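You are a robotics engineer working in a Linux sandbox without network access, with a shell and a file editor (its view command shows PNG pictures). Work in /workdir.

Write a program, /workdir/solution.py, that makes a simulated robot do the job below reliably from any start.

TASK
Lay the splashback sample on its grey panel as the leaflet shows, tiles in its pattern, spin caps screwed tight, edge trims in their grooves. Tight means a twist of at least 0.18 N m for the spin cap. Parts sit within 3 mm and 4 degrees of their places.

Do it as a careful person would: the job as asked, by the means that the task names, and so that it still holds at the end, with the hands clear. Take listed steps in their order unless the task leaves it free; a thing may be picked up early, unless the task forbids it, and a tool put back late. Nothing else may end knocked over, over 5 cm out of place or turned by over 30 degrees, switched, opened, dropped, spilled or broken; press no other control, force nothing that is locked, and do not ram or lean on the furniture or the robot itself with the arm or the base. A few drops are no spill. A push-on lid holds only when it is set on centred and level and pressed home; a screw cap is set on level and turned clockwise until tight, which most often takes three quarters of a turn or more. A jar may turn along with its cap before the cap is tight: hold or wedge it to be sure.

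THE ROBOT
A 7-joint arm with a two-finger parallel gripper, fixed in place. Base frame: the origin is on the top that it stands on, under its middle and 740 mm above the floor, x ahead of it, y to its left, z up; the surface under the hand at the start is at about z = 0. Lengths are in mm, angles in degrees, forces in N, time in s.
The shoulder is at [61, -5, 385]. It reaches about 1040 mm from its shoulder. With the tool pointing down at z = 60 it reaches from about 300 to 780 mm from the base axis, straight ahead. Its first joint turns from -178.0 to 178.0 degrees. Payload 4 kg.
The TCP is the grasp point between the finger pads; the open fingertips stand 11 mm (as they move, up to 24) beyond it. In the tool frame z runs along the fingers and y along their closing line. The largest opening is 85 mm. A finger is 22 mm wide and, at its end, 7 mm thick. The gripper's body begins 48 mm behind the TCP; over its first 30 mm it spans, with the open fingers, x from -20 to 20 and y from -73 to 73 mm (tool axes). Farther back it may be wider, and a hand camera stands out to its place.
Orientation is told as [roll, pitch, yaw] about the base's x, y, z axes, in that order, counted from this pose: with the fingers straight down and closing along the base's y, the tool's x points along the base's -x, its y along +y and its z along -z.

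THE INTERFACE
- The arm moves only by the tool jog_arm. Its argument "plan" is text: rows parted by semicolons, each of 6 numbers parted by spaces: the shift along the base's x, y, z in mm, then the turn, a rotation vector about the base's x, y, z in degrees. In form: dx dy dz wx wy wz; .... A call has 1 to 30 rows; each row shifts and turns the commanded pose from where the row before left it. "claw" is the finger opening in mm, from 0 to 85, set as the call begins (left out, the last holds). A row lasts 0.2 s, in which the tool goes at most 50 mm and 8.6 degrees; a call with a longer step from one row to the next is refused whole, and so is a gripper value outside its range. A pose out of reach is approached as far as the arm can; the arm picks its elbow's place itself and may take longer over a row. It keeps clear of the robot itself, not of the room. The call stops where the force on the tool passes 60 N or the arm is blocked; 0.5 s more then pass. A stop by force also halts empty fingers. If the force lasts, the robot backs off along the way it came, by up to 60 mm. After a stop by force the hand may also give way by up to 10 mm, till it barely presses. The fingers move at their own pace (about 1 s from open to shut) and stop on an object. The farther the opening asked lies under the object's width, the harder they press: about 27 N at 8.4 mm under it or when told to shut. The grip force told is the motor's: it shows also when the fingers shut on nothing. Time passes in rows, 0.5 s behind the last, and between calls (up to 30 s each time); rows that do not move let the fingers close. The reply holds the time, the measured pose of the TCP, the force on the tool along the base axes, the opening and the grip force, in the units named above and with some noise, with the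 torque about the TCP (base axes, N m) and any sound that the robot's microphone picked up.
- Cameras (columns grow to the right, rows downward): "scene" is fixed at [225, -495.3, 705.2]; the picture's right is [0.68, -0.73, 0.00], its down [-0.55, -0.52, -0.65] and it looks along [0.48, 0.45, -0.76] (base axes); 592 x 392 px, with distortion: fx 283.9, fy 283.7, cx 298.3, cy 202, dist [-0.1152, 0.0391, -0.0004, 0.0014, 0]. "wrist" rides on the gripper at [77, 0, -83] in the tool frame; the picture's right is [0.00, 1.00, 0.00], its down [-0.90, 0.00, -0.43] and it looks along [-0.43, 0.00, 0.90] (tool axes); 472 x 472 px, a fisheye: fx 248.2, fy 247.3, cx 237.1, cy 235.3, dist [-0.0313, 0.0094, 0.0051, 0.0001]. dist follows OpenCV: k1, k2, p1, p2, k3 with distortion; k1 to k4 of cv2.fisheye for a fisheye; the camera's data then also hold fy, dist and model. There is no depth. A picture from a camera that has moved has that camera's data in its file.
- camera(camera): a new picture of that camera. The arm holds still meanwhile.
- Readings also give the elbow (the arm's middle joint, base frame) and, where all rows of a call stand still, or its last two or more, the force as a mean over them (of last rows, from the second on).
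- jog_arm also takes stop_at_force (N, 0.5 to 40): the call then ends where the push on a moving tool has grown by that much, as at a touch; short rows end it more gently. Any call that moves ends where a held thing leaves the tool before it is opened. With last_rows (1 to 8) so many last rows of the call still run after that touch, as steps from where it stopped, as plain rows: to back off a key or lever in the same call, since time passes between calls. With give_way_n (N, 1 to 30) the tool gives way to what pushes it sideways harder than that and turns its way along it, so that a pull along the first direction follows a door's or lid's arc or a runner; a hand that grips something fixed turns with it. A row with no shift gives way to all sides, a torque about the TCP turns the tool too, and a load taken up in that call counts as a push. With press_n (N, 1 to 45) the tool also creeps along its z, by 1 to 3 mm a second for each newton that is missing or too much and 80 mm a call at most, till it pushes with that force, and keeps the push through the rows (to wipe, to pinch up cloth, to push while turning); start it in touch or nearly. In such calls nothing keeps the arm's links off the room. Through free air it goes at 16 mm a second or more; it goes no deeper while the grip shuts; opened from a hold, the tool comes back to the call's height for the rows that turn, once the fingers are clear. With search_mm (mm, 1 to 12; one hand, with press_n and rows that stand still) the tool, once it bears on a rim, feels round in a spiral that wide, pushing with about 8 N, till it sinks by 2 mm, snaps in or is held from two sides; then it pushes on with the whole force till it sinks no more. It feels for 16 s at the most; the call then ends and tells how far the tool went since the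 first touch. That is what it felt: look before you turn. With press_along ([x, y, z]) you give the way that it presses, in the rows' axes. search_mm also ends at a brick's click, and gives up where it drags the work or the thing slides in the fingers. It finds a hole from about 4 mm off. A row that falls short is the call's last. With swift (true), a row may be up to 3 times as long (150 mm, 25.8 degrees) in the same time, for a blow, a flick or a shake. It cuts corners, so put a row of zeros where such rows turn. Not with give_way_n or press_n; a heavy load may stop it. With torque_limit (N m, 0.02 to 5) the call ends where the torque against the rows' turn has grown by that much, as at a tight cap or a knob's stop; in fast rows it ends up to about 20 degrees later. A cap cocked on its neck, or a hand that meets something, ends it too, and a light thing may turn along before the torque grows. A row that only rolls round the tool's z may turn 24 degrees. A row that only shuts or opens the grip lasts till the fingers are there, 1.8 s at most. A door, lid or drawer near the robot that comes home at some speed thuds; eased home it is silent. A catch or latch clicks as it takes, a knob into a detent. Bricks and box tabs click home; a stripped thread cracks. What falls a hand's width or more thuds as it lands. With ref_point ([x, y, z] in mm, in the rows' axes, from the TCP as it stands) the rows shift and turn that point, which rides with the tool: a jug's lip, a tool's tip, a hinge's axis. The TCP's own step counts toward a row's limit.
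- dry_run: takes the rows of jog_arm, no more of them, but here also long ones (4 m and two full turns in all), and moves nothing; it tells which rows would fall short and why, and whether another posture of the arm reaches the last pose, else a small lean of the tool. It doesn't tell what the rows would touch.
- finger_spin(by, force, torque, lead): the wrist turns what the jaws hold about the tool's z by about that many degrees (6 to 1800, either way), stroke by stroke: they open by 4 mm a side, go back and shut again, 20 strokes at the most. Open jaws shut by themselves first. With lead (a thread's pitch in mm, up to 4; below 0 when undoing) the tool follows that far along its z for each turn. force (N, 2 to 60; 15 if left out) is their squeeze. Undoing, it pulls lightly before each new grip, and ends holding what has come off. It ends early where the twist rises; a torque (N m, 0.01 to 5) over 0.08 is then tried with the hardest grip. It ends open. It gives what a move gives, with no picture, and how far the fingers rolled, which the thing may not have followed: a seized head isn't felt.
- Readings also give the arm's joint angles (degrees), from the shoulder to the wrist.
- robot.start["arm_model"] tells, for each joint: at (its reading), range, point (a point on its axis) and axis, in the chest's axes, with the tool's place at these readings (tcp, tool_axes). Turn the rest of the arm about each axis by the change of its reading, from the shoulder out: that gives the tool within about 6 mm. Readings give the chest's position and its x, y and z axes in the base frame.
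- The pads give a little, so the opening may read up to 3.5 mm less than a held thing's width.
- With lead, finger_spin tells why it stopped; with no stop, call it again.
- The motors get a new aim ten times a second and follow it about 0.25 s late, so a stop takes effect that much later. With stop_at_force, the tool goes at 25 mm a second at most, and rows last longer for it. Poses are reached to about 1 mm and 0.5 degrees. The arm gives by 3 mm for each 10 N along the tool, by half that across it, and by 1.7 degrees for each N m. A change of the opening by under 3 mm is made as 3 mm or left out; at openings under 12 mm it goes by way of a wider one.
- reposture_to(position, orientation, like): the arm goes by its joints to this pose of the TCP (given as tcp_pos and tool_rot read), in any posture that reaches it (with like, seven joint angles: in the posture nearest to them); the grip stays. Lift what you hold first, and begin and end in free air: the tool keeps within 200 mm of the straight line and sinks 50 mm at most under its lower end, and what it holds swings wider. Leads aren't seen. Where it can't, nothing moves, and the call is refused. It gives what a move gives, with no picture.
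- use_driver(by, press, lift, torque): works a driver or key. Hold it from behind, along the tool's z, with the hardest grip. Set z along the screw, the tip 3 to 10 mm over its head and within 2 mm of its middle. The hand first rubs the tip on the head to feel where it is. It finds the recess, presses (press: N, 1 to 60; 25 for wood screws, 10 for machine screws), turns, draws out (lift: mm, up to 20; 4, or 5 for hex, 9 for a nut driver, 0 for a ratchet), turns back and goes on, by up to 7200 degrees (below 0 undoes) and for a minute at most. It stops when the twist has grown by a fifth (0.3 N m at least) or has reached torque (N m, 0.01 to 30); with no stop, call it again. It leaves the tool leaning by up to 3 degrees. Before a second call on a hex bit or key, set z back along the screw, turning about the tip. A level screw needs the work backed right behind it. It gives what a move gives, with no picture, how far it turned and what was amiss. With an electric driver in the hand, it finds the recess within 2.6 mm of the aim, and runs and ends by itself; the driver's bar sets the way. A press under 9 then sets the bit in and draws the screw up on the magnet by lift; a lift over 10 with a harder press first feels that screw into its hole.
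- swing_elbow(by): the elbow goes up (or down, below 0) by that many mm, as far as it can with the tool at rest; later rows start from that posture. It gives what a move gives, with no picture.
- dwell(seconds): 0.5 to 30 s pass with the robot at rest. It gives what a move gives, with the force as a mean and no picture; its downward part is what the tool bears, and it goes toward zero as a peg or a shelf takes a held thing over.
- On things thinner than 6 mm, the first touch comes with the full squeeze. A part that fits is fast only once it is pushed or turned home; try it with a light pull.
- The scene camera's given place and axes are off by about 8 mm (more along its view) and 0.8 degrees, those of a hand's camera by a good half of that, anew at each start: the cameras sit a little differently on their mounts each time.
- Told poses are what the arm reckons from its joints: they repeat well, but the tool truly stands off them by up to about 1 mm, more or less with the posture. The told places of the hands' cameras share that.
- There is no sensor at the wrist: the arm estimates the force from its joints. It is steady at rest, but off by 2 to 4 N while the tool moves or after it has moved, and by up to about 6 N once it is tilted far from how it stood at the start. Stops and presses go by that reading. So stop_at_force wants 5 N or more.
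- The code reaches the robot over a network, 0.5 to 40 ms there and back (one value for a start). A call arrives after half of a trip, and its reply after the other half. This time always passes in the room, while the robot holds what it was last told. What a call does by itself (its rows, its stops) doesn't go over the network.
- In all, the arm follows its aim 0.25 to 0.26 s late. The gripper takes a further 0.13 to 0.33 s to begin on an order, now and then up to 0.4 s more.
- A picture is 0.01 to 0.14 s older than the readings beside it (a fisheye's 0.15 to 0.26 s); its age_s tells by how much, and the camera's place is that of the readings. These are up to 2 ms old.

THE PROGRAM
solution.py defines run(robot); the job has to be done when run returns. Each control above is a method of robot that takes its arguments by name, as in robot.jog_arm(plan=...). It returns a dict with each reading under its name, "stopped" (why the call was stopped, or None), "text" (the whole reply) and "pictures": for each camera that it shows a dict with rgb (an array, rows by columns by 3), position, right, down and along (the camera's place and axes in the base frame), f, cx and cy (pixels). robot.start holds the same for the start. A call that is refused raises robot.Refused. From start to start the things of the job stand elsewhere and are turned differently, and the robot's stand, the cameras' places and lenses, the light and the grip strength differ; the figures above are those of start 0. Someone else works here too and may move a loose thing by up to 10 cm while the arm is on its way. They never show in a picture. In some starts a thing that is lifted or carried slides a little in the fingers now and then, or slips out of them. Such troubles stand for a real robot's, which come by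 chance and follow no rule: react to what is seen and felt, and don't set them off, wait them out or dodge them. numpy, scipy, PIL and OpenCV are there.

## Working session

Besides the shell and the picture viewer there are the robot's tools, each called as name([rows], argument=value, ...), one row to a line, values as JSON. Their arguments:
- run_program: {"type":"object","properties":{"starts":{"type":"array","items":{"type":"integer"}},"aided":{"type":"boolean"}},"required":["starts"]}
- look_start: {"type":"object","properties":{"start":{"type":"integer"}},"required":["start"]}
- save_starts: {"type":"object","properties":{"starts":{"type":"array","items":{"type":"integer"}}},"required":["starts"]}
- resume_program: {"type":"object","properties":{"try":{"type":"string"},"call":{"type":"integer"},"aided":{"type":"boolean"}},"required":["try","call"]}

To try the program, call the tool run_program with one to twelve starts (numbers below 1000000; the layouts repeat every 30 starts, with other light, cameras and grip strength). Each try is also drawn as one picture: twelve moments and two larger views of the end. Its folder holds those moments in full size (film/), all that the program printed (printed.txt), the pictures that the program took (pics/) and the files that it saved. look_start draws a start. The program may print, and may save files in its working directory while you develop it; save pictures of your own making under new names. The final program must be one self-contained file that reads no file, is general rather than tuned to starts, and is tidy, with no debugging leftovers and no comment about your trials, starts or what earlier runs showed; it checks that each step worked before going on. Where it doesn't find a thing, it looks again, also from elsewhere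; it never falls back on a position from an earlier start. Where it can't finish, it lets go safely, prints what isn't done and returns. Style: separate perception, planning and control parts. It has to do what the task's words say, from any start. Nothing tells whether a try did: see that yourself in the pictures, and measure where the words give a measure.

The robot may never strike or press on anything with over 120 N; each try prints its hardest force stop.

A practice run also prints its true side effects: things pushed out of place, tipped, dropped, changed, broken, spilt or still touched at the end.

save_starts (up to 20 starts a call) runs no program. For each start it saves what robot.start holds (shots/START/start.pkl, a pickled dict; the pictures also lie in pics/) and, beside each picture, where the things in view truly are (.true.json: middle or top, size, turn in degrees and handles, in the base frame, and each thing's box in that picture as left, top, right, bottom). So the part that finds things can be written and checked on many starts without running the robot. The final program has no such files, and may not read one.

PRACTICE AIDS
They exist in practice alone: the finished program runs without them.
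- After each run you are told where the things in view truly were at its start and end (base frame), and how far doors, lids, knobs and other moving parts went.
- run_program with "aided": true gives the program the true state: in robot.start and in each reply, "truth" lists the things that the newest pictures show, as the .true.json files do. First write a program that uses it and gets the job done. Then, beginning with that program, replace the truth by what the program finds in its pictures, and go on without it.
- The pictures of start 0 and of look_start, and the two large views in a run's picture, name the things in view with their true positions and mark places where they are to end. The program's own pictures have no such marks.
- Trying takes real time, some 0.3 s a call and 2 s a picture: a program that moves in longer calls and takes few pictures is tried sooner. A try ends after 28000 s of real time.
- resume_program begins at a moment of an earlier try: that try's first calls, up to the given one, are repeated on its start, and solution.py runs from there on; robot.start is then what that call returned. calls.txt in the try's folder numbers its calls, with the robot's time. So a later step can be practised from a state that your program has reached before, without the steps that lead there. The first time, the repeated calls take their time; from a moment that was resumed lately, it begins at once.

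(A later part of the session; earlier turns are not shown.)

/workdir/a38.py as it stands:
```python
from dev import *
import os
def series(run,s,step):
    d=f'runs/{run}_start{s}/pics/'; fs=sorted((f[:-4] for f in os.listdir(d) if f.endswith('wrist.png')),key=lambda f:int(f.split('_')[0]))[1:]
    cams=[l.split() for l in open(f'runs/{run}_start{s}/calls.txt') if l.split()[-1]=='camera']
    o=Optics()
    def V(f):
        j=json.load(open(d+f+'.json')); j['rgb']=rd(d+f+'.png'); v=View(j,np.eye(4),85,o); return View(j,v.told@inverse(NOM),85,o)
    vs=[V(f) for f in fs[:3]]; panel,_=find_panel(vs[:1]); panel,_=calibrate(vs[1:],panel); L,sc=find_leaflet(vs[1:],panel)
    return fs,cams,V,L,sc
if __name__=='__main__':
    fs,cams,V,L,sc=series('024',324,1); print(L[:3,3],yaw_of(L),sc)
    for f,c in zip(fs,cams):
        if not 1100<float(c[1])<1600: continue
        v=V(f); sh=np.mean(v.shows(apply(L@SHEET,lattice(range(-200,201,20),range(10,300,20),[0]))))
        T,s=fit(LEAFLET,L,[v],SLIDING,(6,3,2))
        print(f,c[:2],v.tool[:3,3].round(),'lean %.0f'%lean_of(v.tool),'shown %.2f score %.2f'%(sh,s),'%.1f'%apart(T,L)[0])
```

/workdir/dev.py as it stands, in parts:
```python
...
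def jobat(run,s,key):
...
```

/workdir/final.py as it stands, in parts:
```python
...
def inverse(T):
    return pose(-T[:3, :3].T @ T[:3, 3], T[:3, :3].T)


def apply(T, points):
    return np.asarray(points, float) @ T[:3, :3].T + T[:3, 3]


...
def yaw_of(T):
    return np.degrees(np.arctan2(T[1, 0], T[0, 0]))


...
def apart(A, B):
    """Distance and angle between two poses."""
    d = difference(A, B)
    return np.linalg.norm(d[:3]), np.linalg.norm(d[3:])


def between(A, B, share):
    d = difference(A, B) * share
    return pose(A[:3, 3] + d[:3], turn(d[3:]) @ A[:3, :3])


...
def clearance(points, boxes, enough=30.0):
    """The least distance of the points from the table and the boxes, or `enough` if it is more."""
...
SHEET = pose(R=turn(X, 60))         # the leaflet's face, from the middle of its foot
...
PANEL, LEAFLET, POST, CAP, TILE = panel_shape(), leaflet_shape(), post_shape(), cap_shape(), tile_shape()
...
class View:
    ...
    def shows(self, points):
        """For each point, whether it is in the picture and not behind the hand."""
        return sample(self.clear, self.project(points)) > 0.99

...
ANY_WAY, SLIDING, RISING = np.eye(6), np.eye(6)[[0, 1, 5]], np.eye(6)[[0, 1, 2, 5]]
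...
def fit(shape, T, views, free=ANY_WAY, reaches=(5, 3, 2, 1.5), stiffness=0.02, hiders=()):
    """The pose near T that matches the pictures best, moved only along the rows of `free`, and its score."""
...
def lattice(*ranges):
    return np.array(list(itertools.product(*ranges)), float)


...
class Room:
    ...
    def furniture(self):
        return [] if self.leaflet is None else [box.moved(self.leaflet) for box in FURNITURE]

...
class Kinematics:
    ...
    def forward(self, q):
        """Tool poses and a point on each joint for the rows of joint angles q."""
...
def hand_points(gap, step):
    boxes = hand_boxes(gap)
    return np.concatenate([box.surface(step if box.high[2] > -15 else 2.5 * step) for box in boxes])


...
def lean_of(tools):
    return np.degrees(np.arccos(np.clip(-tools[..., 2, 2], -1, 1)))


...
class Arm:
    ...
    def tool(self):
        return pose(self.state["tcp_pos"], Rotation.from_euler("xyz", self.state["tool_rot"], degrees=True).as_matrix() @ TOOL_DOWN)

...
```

```bash
cd /workdir && ls runs/024_start324/film runs/024_start324 | head -30; cat > /tmp/f.py <<'E'
import cv2,glob,numpy as np
rows=[]
for d in ('runs/024_start324','runs/023_start242'):
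    fs=sorted(glob.glob(d+'/film/*'))
    ims=[cv2.resize(cv2.imread(f),(480,318)) for f in fs[:8]]
    rows+= [np.hstack(ims[:4]),np.hstack(ims[4:8])]
cv2.imwrite('v/f2.png',np.vstack(rows))
E
python3 /tmp/f.py; cat runs/024_start324/printed.txt | head -30
```

```text
runs/024_start324:
calls.txt
film
film.png
pics
printed.txt
solution.py

runs/024_start324/film:
00_0s.png
01_52s.png
02_136s.png
03_285s.png
04_448s.png
05_686s.png
06_974s.png
07_1203s.png
08_1485s.png
09_2031s.png
10_2533s.png
11_3009s.png
near left cap: the cap does not catch on the thread: it is upside down
long trim: there is no clear way
long trim: there is no clear way
long trim: there is no clear way
long trim: there is no clear way
long trim: there is no clear way
long trim: there is no clear way
long trim: there is no clear way
long trim: there is no clear way
long trim: there is no clear way
long trim: there is no clear way
long trim: there is no clear way
long trim: there is no clear way
long trim: there is no clear way
Giving up: too many tries.
Not done: long trim, left trim, right trim.
```

View /workdir/v/f2.png

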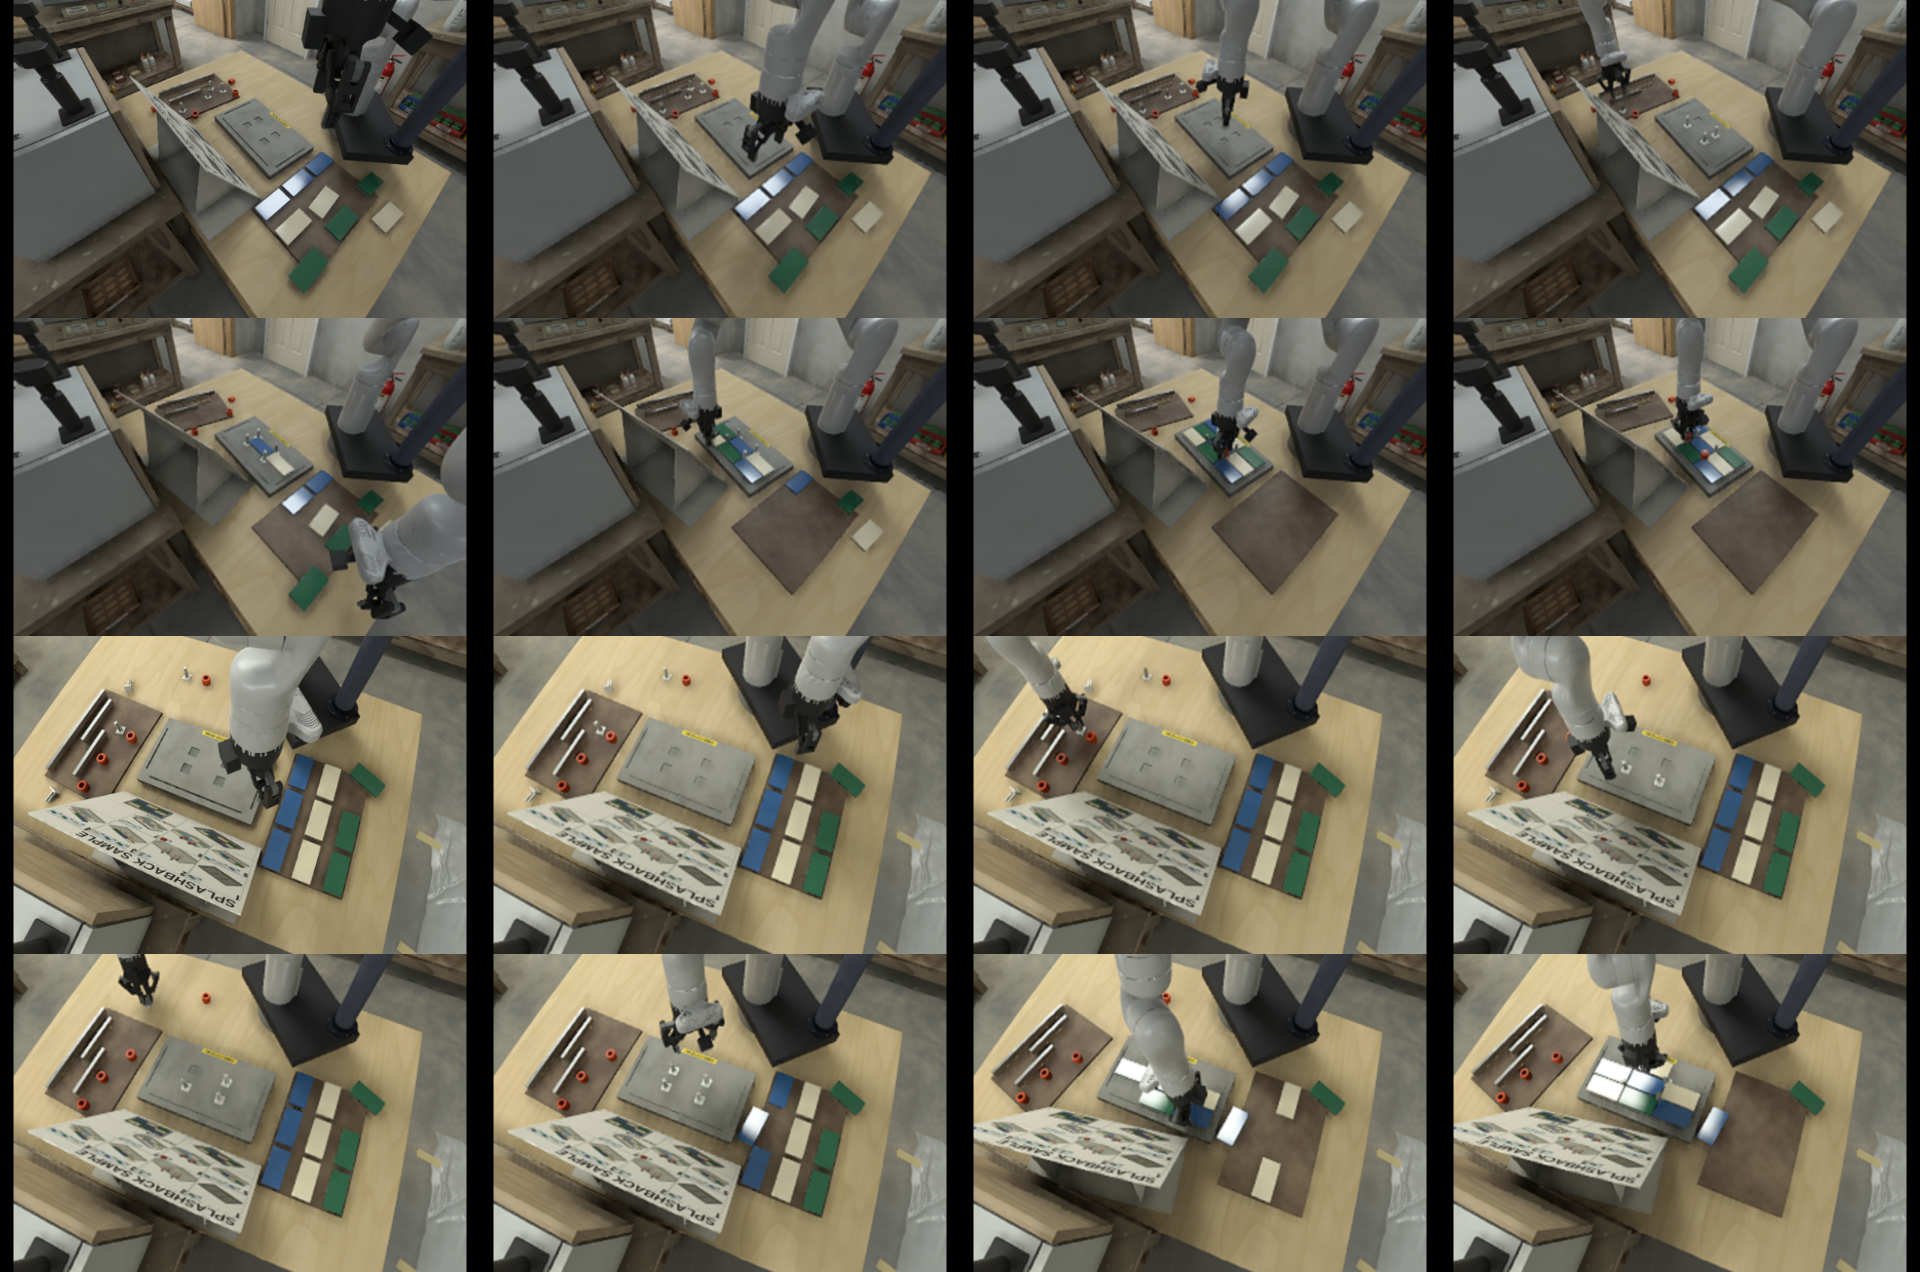

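```bash
cd /workdir && ls runs/023_start242/film; head -5 runs/024_start324/calls.txt; cat > /tmp/g.py <<'E'
from a38 import *
import sys
for run,s,t0,t1 in (('024',324,270,460),):
    fs,cams,V,L,sc=series(run,s,1); print(L[:3,3],yaw_of(L),sc)
    for f,c in zip(fs,cams):
        if not t0<float(c[1])<t1: continue
        v=V(f); sh=np.mean(v.shows(apply(L@SHEET,lattice(range(-200,201,20),range(10,300,20),[0]))))
        T,sc=fit(LEAFLET,L,[v],SLIDING,(6,3,2))
        print(f,c[:2],v.tool[:3,3].round(),apply(inverse(L),v.tool[:3,3]).round(),'lean %.0f'%lean_of(v.tool),'shown %.2f score %.2f'%(sh,sc),'%.1f'%apart(T,L)[0])
E
PYTHONPATH=.:$PYTHONPATH python3 /tmp/g.py
```

```text
00_0s.png
01_50s.png
02_133s.png
03_244s.png
04_389s.png
05_609s.png
06_883s.png
07_1088s.png
08_1369s.png
09_1788s.png
10_2204s.png
11_2699s.png
1 1.3 s jog_arm
2 5.0 s reposture_to
3 6.0 s dwell
4 6.0 s camera
5 8.1 s reposture_to
[517.57 189.3    0.  ] -45.16415461522135 0.6503849349078735
189_wrist ['162', '270.8'] [365.  82. 107.] [ -31. -183.  107.] lean 0 shown 0.11 score 0.48 5.6
194_wrist ['167', '279.1'] [ 715. -112.  127.] [353. -73. 127.] lean 0 shown 0.03 score 0.52 4.6
197_wrist ['170', '282.8'] [724. -36. 102.] [306. -12. 102.] lean 0 shown 0.06 score 0.61 2.7
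205_wrist ['177', '292.8'] [725. -36. 108.] [306. -12. 108.] lean 0 shown 0.07 score 0.61 3.0
211_wrist ['182', '301.1'] [396.   7.  92.] [  44. -215.   92.] lean 0 shown 0.02 score 0.43 2.7
214_wrist ['185', '303.4'] [396.   7.  77.] [  44. -215.   77.] lean 0 shown 0.00 score 0.00 5.6
219_wrist ['190', '308.5'] [397.   7.  62.] [  44. -215.   62.] lean 0 shown 0.00 score 0.00 0.0
224_wrist ['195', '314.5'] [396.   7.  90.] [  43. -215.   90.] lean 0 shown 0.02 score 0.42 6.9
229_wrist ['199', '321.2'] [433.   4. 108.] [  72. -191.  108.] lean 0 shown 0.11 score 0.64 7.0
233_wrist ['203', '330.3'] [372. 299. 111.] [-181.  -26.  111.] lean 0 shown 0.17 score 0.49 2.4
236_wrist ['206', '333.9'] [337. 354.  85.] [-244.  -11.   85.] lean 0 shown 0.13 score 0.51 2.2
244_wrist ['213', '344.0'] [337. 355.  90.] [-245.  -12.   90.] lean 0 shown 0.13 score 0.51 1.7
247_wrist ['216', '347.7'] [382.  64. 113.] [  -7. -185.  113.] lean 0 shown 0.18 score 0.06 3.5
250_wrist ['219', '349.9'] [382.  64.  97.] [  -7. -185.   97.] lean 0 shown 0.14 score 0.05 1.2
258_wrist ['226', '360.8'] [382.  63.  50.] [  -6. -185.   50.] lean 0 shown 0.05 score 0.12 1.4
263_wrist ['231', '366.7'] [383.  63. 113.] [  -6. -185.  113.] lean 0 shown 0.18 score 0.06 3.5
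267_wrist ['234', '382.0'] [411.  88.  96.] [  -4. -147.   96.] lean 0 shown 0.06 score 0.09 1.2
271_wrist ['238', '392.0'] [201. 413. 111.] [-382.  -67.  111.] lean 0 shown 0.01 score 0.00 0.0
274_wrist ['241', '396.5'] [278. 413.  85.] [-328.  -12.   85.] lean 0 shown 0.07 score 0.00 0.0
282_wrist ['248', '406.6'] [278. 412.  90.] [-327.  -13.   90.] lean 0 shown 0.08 score 0.00 0.0
286_wrist ['252', '412.9'] [315. 142. 113.] [-110. -177.  113.] lean 0 shown 0.14 score 0.10 2.0
289_wrist ['255', '415.1'] [315. 142.  97.] [-109. -177.   97.] lean 0 shown 0.11 score 0.00 0.8
298_wrist ['263', '427.1'] [315. 143.  50.] [-110. -176.   50.] lean 0 shown 0.04 score 0.00 0.0
303_wrist ['268', '432.8'] [315. 143. 113.] [-110. -177.  113.] lean 0 shown 0.14 score 0.09 1.1
306_wrist ['271', '440.4'] [405. 218.  96.] [-100.  -60.   96.] lean 0 shown 0.16 score 0.13 2.8
311_wrist ['275', '448.8'] [168. 515. 111.] [-478.  -18.  111.] lean 0 shown 0.00 score 0.00 0.0
314_wrist ['278', '453.3'] [244. 517.  85.] [-425.   37.   85.] lean 0 shown 0.03 score 0.00 0.0
```

```bash
cd /workdir && sed -n 205,217p runs/024_start324/calls.txt; cat > /tmp/g.py <<'E'
from a38 import *
import sys
for run,s,t0,t1 in (('023',242,600,890),):
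    fs,cams,V,L,sc=series(run,s,1); print(L[:3,3],yaw_of(L),sc)
    for f,c in zip(fs,cams):
        if not t0<float(c[1])<t1: continue
        v=V(f); sh=np.mean(v.shows(apply(L@SHEET,lattice(range(-200,201,20),range(10,300,20),[0]))))
        if sh<0.03: continue
        T,sc=fit(LEAFLET,L,[v],SLIDING,(6,3,2))
        print(f,c[:2],v.tool[:3,3].round(),apply(inverse(L),v.tool[:3,3]).round(),'lean %.0f'%lean_of(v.tool),'shown %.2f score %.2f'%(sh,sc),'%.1f'%apart(T,L)[0])
E
PYTHONPATH=.:$PYTHONPATH python3 /tmp/g.py; python3 - <<'E'
import cv2,numpy as np
d='runs/024_start324/pics/'
cv2.imwrite('v/f3.png',np.hstack([cv2.imread(d+f+'_wrist.png') for f in ('233','236','244','247')]))
E
sed -n 1,74p src/k_kin.py; grep -n "def hand_boxes" -A22 src/*.py
```

```text
205 333.8 s dwell
206 333.9 s camera
207 335.6 s jog_arm
208 336.4 s jog_arm
209 338.9 s jog_arm
210 340.8 s jog_arm
211 342.9 s jog_arm
212 344.0 s dwell
213 344.0 s camera
214 346.6 s reposture_to
215 347.7 s dwell
216 347.7 s camera
217 348.9 s jog_arm
[447.12 259.83   0.  ] -45.046187973539894 0.6448392939306963
406_wrist ['360', '610.5'] [302. 118. 156.] [  -2. -203.  156.] lean 0 shown 0.15 score 0.61 4.9
412_wrist ['366', '616.4'] [351.  68. 156.] [  68. -203.  156.] lean 0 shown 0.11 score 0.54 3.9
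416_wrist ['370', '630.9'] [313. 362. 111.] [-167.  -23.  111.] lean 0 shown 0.15 score 0.50 2.9
419_wrist ['373', '634.1'] [266. 425.  85.] [-245.  -11.   85.] lean 0 shown 0.13 score 0.52 3.0
427_wrist ['380', '644.0'] [267. 426.  90.] [-245.  -10.   90.] lean 0 shown 0.13 score 0.52 2.5
430_wrist ['383', '647.7'] [351. 146. 112.] [  13. -148.  112.] lean 0 shown 0.18 score 0.10 1.7
433_wrist ['386', '650.0'] [351. 144.  96.] [  14. -150.   96.] lean 0 shown 0.15 score 0.09 1.6
438_wrist ['391', '657.3'] [351. 144.  49.] [  14. -149.   49.] lean 1 shown 0.06 score 0.14 2.3
443_wrist ['396', '663.6'] [351. 145. 110.] [  13. -149.  110.] lean 1 shown 0.18 score 0.11 2.2
447_wrist ['399', '676.9'] [378. 171.  96.] [  14. -112.   96.] lean 0 shown 0.06 score 0.12 1.8
451_wrist ['403', '689.7'] [127. 326. 112.] [-273. -180.  112.] lean 0 shown 0.08 score 0.13 3.5
464_wrist ['416', '708.4'] [278. 219. 112.] [ -90. -149.  112.] lean 0 shown 0.16 score 0.09 2.5
467_wrist ['419', '710.6'] [278. 218.  97.] [ -90. -149.   97.] lean 0 shown 0.14 score 0.10 0.2
475_wrist ['426', '721.7'] [278. 219.  49.] [ -90. -149.   49.] lean 0 shown 0.05 score 0.11 2.0
480_wrist ['431', '727.9'] [278. 218. 110.] [ -90. -149.  110.] lean 0 shown 0.16 score 0.10 1.7
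487_wrist ['438', '742.3'] [150. 468. 111.] [-357.  -64.  111.] lean 0 shown 0.14 score 0.05 1.4
503_wrist ['453', '764.1'] [425.  71. 112.] [ 118. -149.  112.] lean 0 shown 0.14 score 0.09 1.6
506_wrist ['456', '766.3'] [424.  72.  96.] [ 117. -149.   96.] lean 0 shown 0.11 score 0.09 2.7
512_wrist ['462', '775.6'] [425.  72.  50.] [ 117. -148.   50.] lean 0 shown 0.06 score 0.12 5.7
517_wrist ['467', '782.5'] [425.  72. 111.] [ 117. -149.  111.] lean 0 shown 0.14 score 0.09 3.4
539_wrist ['488', '815.4'] [389. 184. 119.] [ 13. -95. 119.] lean 0 shown 0.23 score 0.09 0.5
542_wrist ['491', '817.7'] [389. 182.  97.] [ 14. -96.  97.] lean 0 shown 0.17 score 0.07 2.1
549_wrist ['498', '828.0'] [390. 183.  56.] [ 14. -95.  56.] lean 0 shown 0.10 score 0.12 2.9
554_wrist ['503', '833.9'] [390. 182. 119.] [ 15. -95. 119.] lean 0 shown 0.22 score 0.08 3.5
577_wrist ['525', '870.7'] [318. 255. 120.] [-88. -95. 120.] lean 10 shown 0.20 score 0.09 0.6
580_wrist ['528', '873.0'] [318. 254.  99.] [-87. -95.  99.] lean 10 shown 0.15 score 0.10 0.8
588_wrist ['535', '883.3'] [318. 254.  57.] [-87. -95.  57.] lean 11 shown 0.08 score 0.00 1.6
593_wrist ['540', '889.1'] [318. 254. 121.] [-87. -95. 121.] lean 10 shown 0.20 score 0.09 2.0

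class Kinematics:
    """Joint angles for tool poses, one answer for each place of the elbow and flip of the wrist."""
    SWIVELS = np.array([0, 15, -15, 30, -30, 45, -45, 60, -60, 75, -75], float)
    MAST = np.array([-55.0, 172.0])        # the upright pole on the robot's own foot plate

    def __init__(self, start):
        model, chest = start["arm_model"], np.array(start["chest position"])
        self.axes, self.points = unit(model["axis"]), np.array(model["point"]) + chest
        self.at, self.limits = np.array(model["at"]), np.array(model["range"])
        self.shunned = []       # postures that the arm has failed to get to
        self.tool = pose(np.array(model["tcp"]) + chest, np.array(model["tool_axes"]).T)
        tool, joints = self.forward(np.zeros((1, 7)))
        self.shoulder = np.r_[joints[0, 0, :2], joints[0, 1, 2]]
        self.upper, self.fore, self.hand = np.diff(np.r_[joints[0, [1, 3, 5], 2], tool[0, 2, 3]])

    def forward(self, q):
        """Tool poses and a point on each joint for the rows of joint angles q."""
        R, p, joints = np.tile(np.eye(3), (len(q), 1, 1)), np.zeros((len(q), 3)), []
        for axis, point, change in zip(self.axes, self.points, (q - self.at).T):
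            joints.append(R @ point + p)
            R = R @ Rotation.from_rotvec(np.outer(change, axis), degrees=True).as_matrix()
            p = joints[-1] - R @ point
        T = np.tile(np.eye(4), (len(q), 1, 1))
        T[:, :3, :3], T[:, :3, 3] = R @ self.tool[:3, :3], R @ self.tool[:3, 3] + p
        return T, np.stack(joints, 1)

    def links(self, q):
        """Points along the middle of the arm, from above the shoulder to the flange."""
        joints = self.forward(q)[1][:, [1, 3, 5, 6]]
        share = np.array([0.25, 0.5, 0.75, 1])[:, None]
        return (joints[:, :-1, None] * (1 - share) + joints[:, 1:, None] * share).reshape(len(q), -1, 3)[:, 1:]

    def from_mast(self, q):
        return np.linalg.norm(self.links(q)[..., :2] - self.MAST, axis=2).min(1)

    def _solve(self, wrist, R, swivel, flip):
        reach = np.linalg.norm(wrist - self.shoulder, axis=1)
        line = unit(wrist - self.shoulder)
        side = unit(np.cross(Z, line))
        rise = np.arccos(np.clip((self.upper ** 2 + reach ** 2 - self.fore ** 2) / (2 * self.upper * reach), -1, 1))
        out = np.cos(swivel)[:, None] * np.cross(line, side) + np.sin(swivel)[:, None] * side
        upper = np.cos(rise)[:, None] * line + np.sin(rise)[:, None] * out
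        fore = unit(line * reach[:, None] - upper * self.upper)
        ahead = np.where(np.sum(upper[:, :2] * line[:, :2], 1) < 0, -1, 1)
        q1, q2 = np.arctan2(ahead * upper[:, 1], ahead * upper[:, 0]), ahead * np.arccos(upper[:, 2])
        arm = Rotation.from_euler("ZY", np.c_[q1, q2])
        local = arm.inv().apply(fore)
        q3, q4 = np.arctan2(local[:, 1], local[:, 0]), np.arccos(np.clip(local[:, 2], -1, 1))
        W = (arm * Rotation.from_euler("ZY", np.c_[q3, q4])).inv().as_matrix() @ R @ turn(Z, 180)
        q5, q6 = np.arctan2(flip * W[:, 1, 2], flip * W[:, 0, 2]), flip * np.arccos(np.clip(W[:, 2, 2], -1, 1))
        q7 = np.arctan2(flip * W[:, 2, 1], -flip * W[:, 2, 0])
        return np.degrees(np.c_[q1, q2, -q3, q4, -q5, q6, -q7])

    def postures(self, tools):
        """Joint angles (poses, choices, 7) and the strain of each, which is infinite where out of reach."""
        tools, choices = np.reshape(tools, (-1, 4, 4)), 2 * len(self.SWIVELS)
        T = np.repeat(tools, choices, 0)
        swivel = np.tile(np.radians(self.SWIVELS), 2 * len(tools))
        flip = np.tile(np.repeat([1, -1], len(self.SWIVELS)), len(tools))
        wrist = T[:, :3, 3] - self.hand * T[:, :3, 2]
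        q = self._solve(wrist, T[:, :3, :3], swivel, flip)
        q = self._solve(2 * wrist - self.forward(q)[1][:, 5], T[:, :3, :3], swivel, flip)
        room = np.minimum(q - self.limits[:, 0], self.limits[:, 1] - q)
        strain = np.sum(np.clip(1 - room / [30, 20, 30, 6, 35, 20, 35], 0, None) ** 2, 1) * 4
        wrist_freedom = np.hypot(np.sin(np.radians(q[:, 5])), 0.4 * np.cos(np.radians(q[:, 4])))
        strain += 8 * np.clip(1 - wrist_freedom / 0.45, 0, None) ** 2 + 2 * np.clip(1 - np.abs(q[:, 1]) / 15, 0, None)
        strain += 1.3 * np.abs(swivel) + 0.5 * (flip < 0) + np.clip(1 - q[:, 3] / 25, 0, None) * 3
        strain += sum(3 * (np.abs(q - other).max(1) < 10) for other in self.shunned[-20:])
        strain[np.any(room < [5, 5, 5, 1, 8, 4, 8], 1) | (q[:, 3] < 10)] = np.inf
        mast = self.from_mast(q) * (q[:, 0] < 120)      # the arm cannot get past it
        strain += np.where(mast < 110, np.inf, 2 * np.clip((170 - mast) / 60, 0, None) ** 2)
        return q.reshape(-1, choices, 7), strain.reshape(-1, choices)

src/b_shapes.py:72:def hand_boxes(gap):
src/b_shapes.py-73-    """The hand in the tool frame: pads, finger links, body, then the three things fixed to the wrist."""
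src/b_shapes.py-74-    tip, y = fingertip(gap), gap / 2
src/b_shapes.py-75-    knuckle = np.array([y + 7.4, tip - 50])
src/b_shapes.py-76-    crank = np.array([65.0 + 3 * (85 - gap) / 85, -92 + 0.27 * (85 - gap)])
src/b_shapes.py-77-    boxes = []
src/b_shapes.py-78-    for s in (1, -1):
src/b_shapes.py-79-        mirror = np.array([s, 1])
src/b_shapes.py-80-        boxes += [Box.span((-11, 11), (s * y, s * (y + 7.3)), (tip - 38, tip)),
src/b_shapes.py-81-                  Box.span((-8, 8), (s * (y + 7), s * (y + 13.5)), (tip - 45, tip - 9)),
src/b_shapes.py-82-                  Box.bar(mirror * knuckle, mirror * (knuckle + [18, -7]), 30, 15),
src/b_shapes.py-83-                  Box.bar(mirror * knuckle, mirror * [12.7, -83], 39, 13),
src/b_shapes.py-84-                  Box.bar(mirror * (knuckle + [18, -7]), mirror * crank, 36, 14)]
src/b_shapes.py-85-    return boxes + [Box.span((-30, 30), (-43, 43), (-100, -68)), Box.span((-39, 39), (-45, 45), (-175, -84)),
src/b_shapes.py-86-                    Box.span((38, 104), (-24, 24), (-122, -72)), Box.span((-60, -38), (-30, 30), (-140, -82)),
src/b_shapes.py-87-                    Box.span((38, 92), (-48, 48), (-185, -135))]
src/b_shapes.py-88-
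src/b_shapes.py-89-
src/b_shapes.py-90-class Shape:
src/b_shapes.py-91-    """A rigid thing: boxes for its bulk, and points on the edges that a camera can see.
src/b_shapes.py-92-
src/b_shapes.py-93-    Each edge point has a direction along the edge, the normals of its two faces, a direction in
src/b_shapes.py-94-    which the picture gets brighter, and one that leads into its first face if that is wide and of
```

View /workdir/v/f3.png

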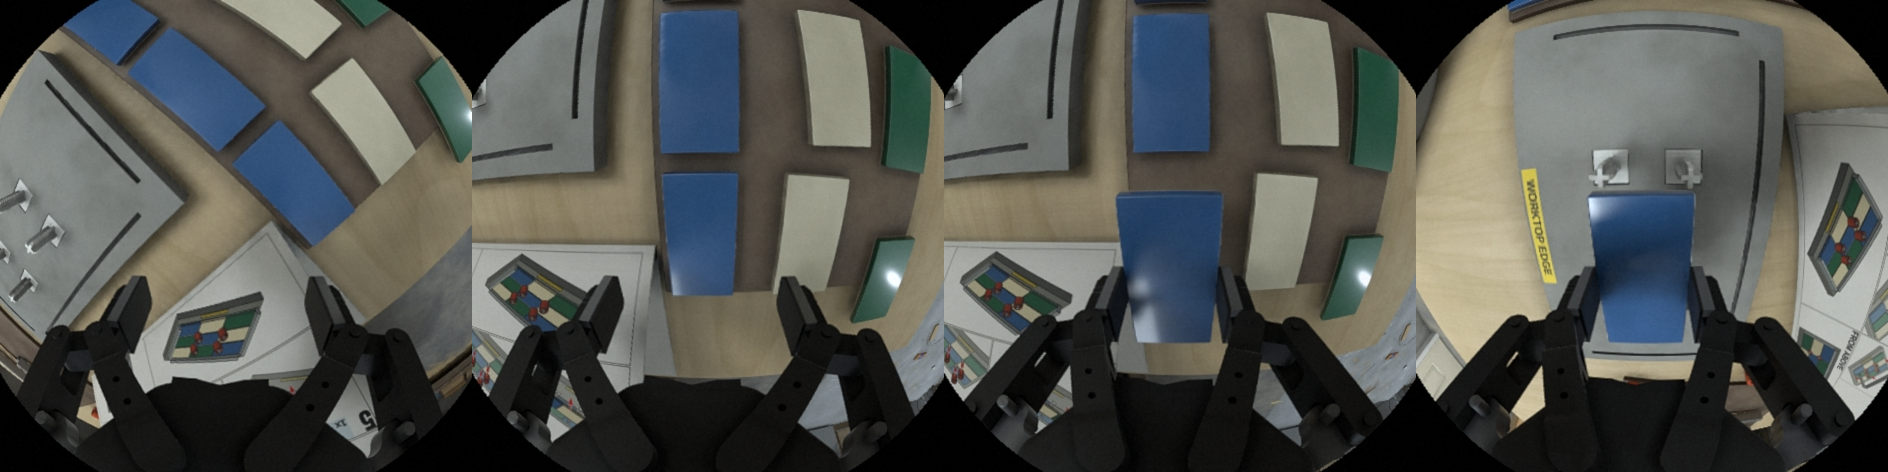

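```bash
cd /workdir && cat dev.py | head -70; cat src/x_exp.py
```

```text
import glob,pickle,json,time,sys
from util import rd,save,mont,bright,grid,cam,Cam,load
exec(''.join(open(f).read() for f in sorted(glob.glob('/workdir/src/[a-w]_*.py'))))
np.set_printoptions(precision=2,suppress=True,linewidth=170)
def toolT(s): return pose(s['tcp_pos'],Rotation.from_euler('xyz',s['tool_rot'],degrees=True).as_matrix()@TOOL_DOWN)
def mkview(l,o): return View(l['pic'],toolT(l['state']),round(min(85,l['state']['finger_gap'])),o)
NOM=pose([77.2,0,-83.1],np.array([[0,1,0],[-0.9027,0,-0.4303],[-0.4303,0,0.9027]]).T)
def fview(path,gap=85,mount=np.eye(4)):
    d=json.load(open(path+'.json')); d['rgb']=rd(path+'.png'); o=Optics(); o.mount=mount; v=View(d,np.eye(4),gap,o); return View(d,v.told@inverse(NOM),gap,o)
def draw(view,items,k=3,crop=None,g=0.7,pad=25):
    im=cv2.resize(bright(view.rgb.astype(np.uint8),g),None,fx=k,fy=k,interpolation=cv2.INTER_CUBIC); allp=[]
    for shape,T in items:
        e=shape.visible(inverse(T)[:3,:3]@view.pose[:3,3]+inverse(T)[:3,3]); p=view.project(apply(T,e[:,0])); allp.append(p)
        for u in (p+0.5)*k-0.5:
            if 0<=u[0]<im.shape[1]-1 and 0<=u[1]<im.shape[0]-1: im[int(round(u[1])),int(round(u[0]))]=(0,255,0) if k<5 else (0,255,0); cv2.circle(im,(int(round(u[0])),int(round(u[1]))),1 if k>4 else 0,(0,255,0),-1)
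    if crop:
        c=(np.mean([allp[0].min(0),allp[0].max(0)],0)*k).astype(int) if len(allp[0]) else np.array([236*k]*2); h=crop*k//2
        im=cv2.copyMakeBorder(im,h,h,h,h,0); c=np.clip(c,0,472*k-1); im=im[c[1]:c[1]+2*h,c[0]:c[0]+2*h]
    return im
def ortho(view,T,x,y,res):
    a,b=np.meshgrid(np.arange(x[0],x[1],res),np.arange(y[1],y[0],-res))
    return np.clip(cv2.remap(view.rgb,view.project(apply(T,np.stack([a,b,0*a],-1))).astype(np.float32),None,cv2.INTER_CUBIC),0,255).astype(np.uint8)
def getrun(s,run=None):
    d=sorted(glob.glob(f'/workdir/runs/{run or "*"}_start{s}/log.pkl'))[-1]; R=pickle.load(open(d,'rb'))
    o=R['optics']=Optics(); o.mount=R.get('mount',np.eye(4)); R['views']=[mkview(l,o) for l in R['log']]
    for v,l in zip(R['views'],R['log']): v.tag=l['tag']
    if 'grey' in R: o.grey=R['grey']
    elif 'panel' in R: o.grey=chroma(shade([v for v in R['views'] if v.tag=='cal'],apply(R['panel'],lattice(range(-140,141,10),range(-70,71,10),[0]))))
    return R
def truth(s):
    out={}
    for c in ('scene','wrist'):
        for t in json.load(open(f'/workdir/shots/{s%30}/pics/000_{c}.true.json'))['things']: out[(t['name'],tuple(t['centre']))]=t
    return list(out.values())
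def mosaic(V,T,x,y,res):
    a,b=np.meshgrid(np.arange(x[0],x[1],res),np.arange(y[1],y[0],-res)); P=apply(T,np.stack([a,b,0*a],-1)); out=np.zeros(a.shape+(3,),np.uint8); best=np.full(a.shape,1e9)
    for v in V:
        px=v.project(P).astype(np.float32); d=np.linalg.norm(P-v.pose[:3,3],axis=-1)+1e6*(cv2.remap(v.clear,px,None,cv2.INTER_LINEAR)<0.99); m=d<best; best[m]=d[m]
        out[m]=np.clip(cv2.remap(v.rgb,px,None,cv2.INTER_CUBIC),0,255)[m]
    return out
def jobat(run,s,key):
    R=pickle.load(open(f'/workdir/runs/{run}_start{s}/log.pkl','rb')); S=R['snaps'][key] if key is not None else R
    st=pickle.load(open(f'/workdir/shots/{int(s)%30}/start.pkl','rb'))
    class P: start=st
    job=Job(P()); r=job.room; r.panel,r.leaflet,r.unexplored=S['panel'],S['leaflet'],0.0; r.trays=list(zip((TILE_TRAY,PARTS_TRAY),S['trays']))
    job.slots=slots_for({(-1, -1): 'green', (-1, 0): 'cream', (-1, 1): 'blue', (0, -1): 'cream', (0, 0): 'blue', (0, 1): 'green', (1, -1): 'blue', (1, 0): 'green', (1, 1): 'cream'})
    job.arm.optics.mount,job.arm.optics.grey=S['mount'],S['grey']
    for k,T,sc,sl in S['parts']:
        p=Part(k,T,sc); p.slot=next((x for x in job.slots if x.name==sl),None); r.parts.append(p)
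    job.log=R['log']; job.view=lambda i: mkview(R['log'][i],job.arm.optics)
    return job
def trace(*a): print('#',*[('%.2f'%x if isinstance(x,(float,np.floating)) else x) for x in a])

import re, pickle, time, traceback, base64, zlib
LOG=[]; TAG=['']; OUT=open('trace.txt','w'); NCALL=[0]
def trace(*a):
    print('#',*[('%.2f'%x if isinstance(x,(float,np.floating)) else x) for x in a],file=OUT,flush=True)
def look(self):
    self.command("dwell", seconds=0.5)
    o=self.robot.camera(camera="wrist"); NCALL[0]+=1
    LOG.append(dict(pic=o['pictures']['wrist'],state={k:v for k,v in self.state.items() if k not in('pictures','truth')},tag=TAG[0],truth=o.get('truth'),call=NCALL[0]))
    print('   pic',len(LOG)-1,file=OUT)
    return View(o["pictures"]["wrist"], self.tool, round(self.gap), self.optics)
Arm.look=look
_command=Arm.command
def command(self,name,**k):
    NCALL[0]+=1
    try: r=_command(self,name,**k)
    except self.robot.Refused as e:
        print('   REFUSED',name,np.round(k.get('position',0)),np.round(k.get('like',0)),e,file=OUT); raise
    s=self.state; extra=[l for l in s['text'].split('\n') if l.split(':')[0].strip() not in ('t','tcp_pos','tool_rot','force','torque','finger_gap','grip_force','joint angles','elbow','chest position','chest axes','')]
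    if name!='dwell' or 'heard' in s['text']: print('  ',NCALL[0],name[:4],s['t'],s['tcp_pos'],s['tool_rot'],'F',s['force'],'M',s['torque'][2],'g',s['finger_gap'],s['grip_force'],np.round(s['joint angles']).astype(int).tolist() if name[0]=='r' else '',{a:b for a,b in k.items() if a not in('plan','position','orientation','like')} or '',r or '',re.sub(r'joints allow.*?\]|mean force.*?\]|the commanded pose.*?got\.?','',' '.join(extra))[:420],file=OUT,flush=True)
    return r
Arm.command=command
np.set_printoptions(precision=2,suppress=True,linewidth=170)
def snap(job):
    r=job.room
    return dict(panel=r.panel,leaflet=r.leaflet,trays=[T for _,T in r.trays],parts=[(p.kind,p.T,p.score,p.slot and p.slot.name) for p in r.parts],mount=job.arm.optics.mount,grey=job.arm.optics.grey,kinds=[s.kind for s in job.slots],call=NCALL[0],aim=job.arm.aim)
PAT={(-1, -1): 'green', (-1, 0): 'cream', (-1, 1): 'blue', (0, -1): 'cream', (0, 0): 'blue', (0, 1): 'green', (1, -1): 'blue', (1, 0): 'green', (1, 1): 'cream'}
def restore(job,S):
    r=job.room; r.panel,r.leaflet,r.unexplored=S['panel'],S['leaflet'],0.0; r.trays=list(zip((TILE_TRAY,PARTS_TRAY),S['trays'])); job.slots=slots_for(PAT)
    job.arm.optics.mount,job.arm.optics.grey=S['mount'],S['grey']; job.arm.aim=S['aim']; NCALL[0]=S['call']; r.parts=[]
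    for k,T,sc,sl in S['parts']:
        p=Part(k,T,sc); p.slot=next((s for s in job.slots if s.name==sl),None); r.parts.append(p)
SNAPS={}
def dump(job):
    pickle.dump(dict(log=LOG,snaps=SNAPS,**snap(job)),open('log.pkl','wb'))

def true_near(p,name=""):
    name="tile" if name in COLOURS else name
    tr=LOG[-1].get('truth') or []
    c=[t for t in tr if name in t['name']]
    if not c: return None
    t=min(c,key=lambda t:np.linalg.norm(np.array(t['centre'])-p)); return 'T%s y%d t%d'%(t['centre'],t['yaw'],t['tilt']) if np.linalg.norm(np.array(t['centre'])-p)<60 else None
def resumed(robot,call=None):
    st=dict(robot.start); st.update(SNAP['start'])
    class P:
        start=st; Refused=robot.Refused
        def __getattr__(s,n): return getattr(robot,n)
    if 'tcp_pos' not in st: st.update({k:v for k,v in robot.dwell(seconds=0.5).items() if k!='pictures'})
    job=Job(P()); restore(job,SNAP)
    if call: job.arm.aim=job.arm.tool; NCALL[0]=call
    return job
def mark(job,slot):
    name=slot.name if slot else 'end'; TAG[0]=name; SNAPS.setdefault(name,snap(job)); SNAPS[NCALL[0]]=snap(job); trace('=====',name,NCALL[0])
def main(robot,job=None):
    try:
        if job: job.assemble()
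        else:
            job=Job(robot); TAG[0]='high'; job.find_work(); TAG[0]='cal'; job.calibrate(); TAG[0]='survey'; job.survey(); prepare(job); job.assemble()
    except Trouble as t: print('Giving up',t); trace('GIVING UP',t)
    except Exception: traceback.print_exc(file=OUT); print(traceback.format_exc()[-200:])
    try: job.finish()
    except Exception: traceback.print_exc(file=OUT); print(traceback.format_exc()[-200:])
    dump(job)
def prepare(job): pass
```

```bash
cd /workdir && grep -n -E "^   3(7[0-9]|8[0-3]) " runs/023_start242/trace.txt | cut -c1-260; cat > /tmp/g.py <<'E'
from dev import *
job=jobat('023',242,None); L=job.room.leaflet; K=job.planner.router.kinematics if hasattr(job.planner,'router') else job.arm.router.kinematics
ls={l['call']:l for l in job.log}
a=np.array(ls[380]['state']['joint angles']); b=np.array(ls[383]['state']['joint angles']); print(a,b)
hand=hand_points(50,5.0); Ta,Tb=K.forward(np.array([a,b]))[0]
F=job.room.furniture()[:2]
tile=lattice(range(-50,51,5),(-25,25),(0,10))
for name,P in (('joint',K.forward(np.linspace(a,b,21))[0]),('line',[between(Ta,Tb,k/20) for k in range(21)])):
    print(name,[int(clearance(apply(T,hand),F,200)) for T in P]); print(np.array([apply(inverse(L),T[:3,3]) for T in P[::2]]).round().T)
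    print([int(yaw_of(inverse(L)@T)) for T in P[::2]])
E
PYTHONPATH=.:$PYTHONPATH python3 /tmp/g.py
```

```text
379:   371 jog_ 626.6 [351.5, 68.2, 155.8] [-0.1, 0.0, -90.0] F [0.8, -3.0, -0.2] M 0.04 g 85.1 0.0  {'claw': 85.0}   
380:   372 repo 629.8 [312.4, 361.3, 110.6] [0.0, 0.0, -0.4] F [-0.2, -2.6, 0.9] M 0.01 g 85.1 0.0 [54, 43, -2, 108, 3, 30, 122]   
382:   375 repo 633.0 [266.0, 425.1, 84.6] [0.0, -0.2, 44.4] F [0.2, -1.4, 1.4] M 0.03 g 85.1 0.2 [52, 50, -19, 101, 27, 33, 137]   
385:   378 jog_ 635.6 [266.1, 424.9, 84.7] [0.0, -0.2, 44.4] F [0.2, -1.0, 1.2] M 0.04 g 71.9 0.1  {'claw': 72.0}   
386:   379 jog_ 636.4 [266.6, 426.1, 84.8] [0.0, -0.2, 44.9] F [-0.7, -2.2, 1.5] M 0.0 g 71.9 0.0    
387:   380 jog_ 638.9 [266.8, 425.4, 34.2] [0.0, -0.2, 44.8] F [-0.1, -2.3, 0.9] M 0.14 g 71.9 0.1  {'stop_at_force': 9.0}  
388:   381 jog_ 640.8 [267.1, 425.8, 34.1] [0.0, -0.2, 44.8] F [-0.5, -3.4, 0.0] M 0.03 g 50.2 25.7  {'claw': 0.0}   
389:   382 jog_ 642.9 [266.5, 425.7, 90.2] [0.0, -0.2, 44.8] F [0.2, -1.9, -1.5] M -0.07 g 50.2 25.4    Traceback (most recent call last):
  File "/tmp/g.py", line 4, in <module>
    a=np.array(ls[380]['state']['joint angles']); b=np.array(ls[383]['state']['joint angles']); print(a,b)
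               ~~^^^^^
KeyError: 380
```

```bash
cd /workdir && sed -n 389,396p runs/023_start242/trace.txt | cut -c1-300; sed -i 's/ls\[380\]/ls[384]/; s/ls\[383\]/ls[387]/' /tmp/g.py; PYTHONPATH=.:$PYTHONPATH python3 /tmp/g.py
```

```text
   382 jog_ 642.9 [266.5, 425.7, 90.2] [0.0, -0.2, 44.8] F [0.2, -1.9, -1.5] M -0.07 g 50.2 25.4    
   pic 85
# sight 0.63 [ 0.09 -0.34 -0.26 -0.    0.29 -0.12]
   385 repo 646.7 [350.8, 145.3, 112.5] [0.2, -0.4, -45.1] F [-0.6, -0.6, -1.9] M -0.09 g 50.2 25.5 [26, 36, -1, 130, 4, 14, 104]   
   pic 86
# sight 0.65 [ 0.17  0.74 -0.16 -0.03 -0.03  0.07]
# panel 0.67 [ 0.29 -0.4   0.04  0.    0.    0.03]
   388 jog_ 649.0 [351.3, 144.0, 96.2] [0.2, -0.4, -45.0] F [1.0, -0.9, -0.2] M 0.12 g 50.2 25.7    
[ 51.6  49.7 -19.4 100.9  27.1  33.9 137.4] [ 25.9  35.8  -1.1 129.9   4.   14.1 104.4]
joint [33, 37, 41, 39, 40, 42, 46, 50, 54, 59, 64, 70, 76, 79, 80, 82, 83, 85, 87, 89, 90]
[[-245. -215. -185. -156. -128. -101.  -76.  -52.  -29.   -7.   13.]
 [ -11.  -18.  -26.  -37.  -48.  -62.  -76.  -93. -110. -129. -149.]
 [  90.   91.   92.   93.   95.   97.  100.  102.  105.  109.  112.]]
[-90, -98, -106, -115, -124, -133, -142, -151, -160, -170, -179]
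line [33, 41, 49, 49, 51, 55, 60, 65, 70, 76, 79, 80, 82, 83, 84, 85, 86, 87, 88, 89, 90]
[[-245. -220. -194. -168. -142. -116.  -91.  -65.  -39.  -13.   13.]
 [ -11.  -24.  -38.  -52.  -66.  -80.  -94. -108. -121. -135. -149.]
 [  90.   92.   95.   97.   99.  101.  103.  106.  108.  110.  112.]]
[-90, -99, -108, -117, -126, -135, -143, -152, -161, -170, -179]
```

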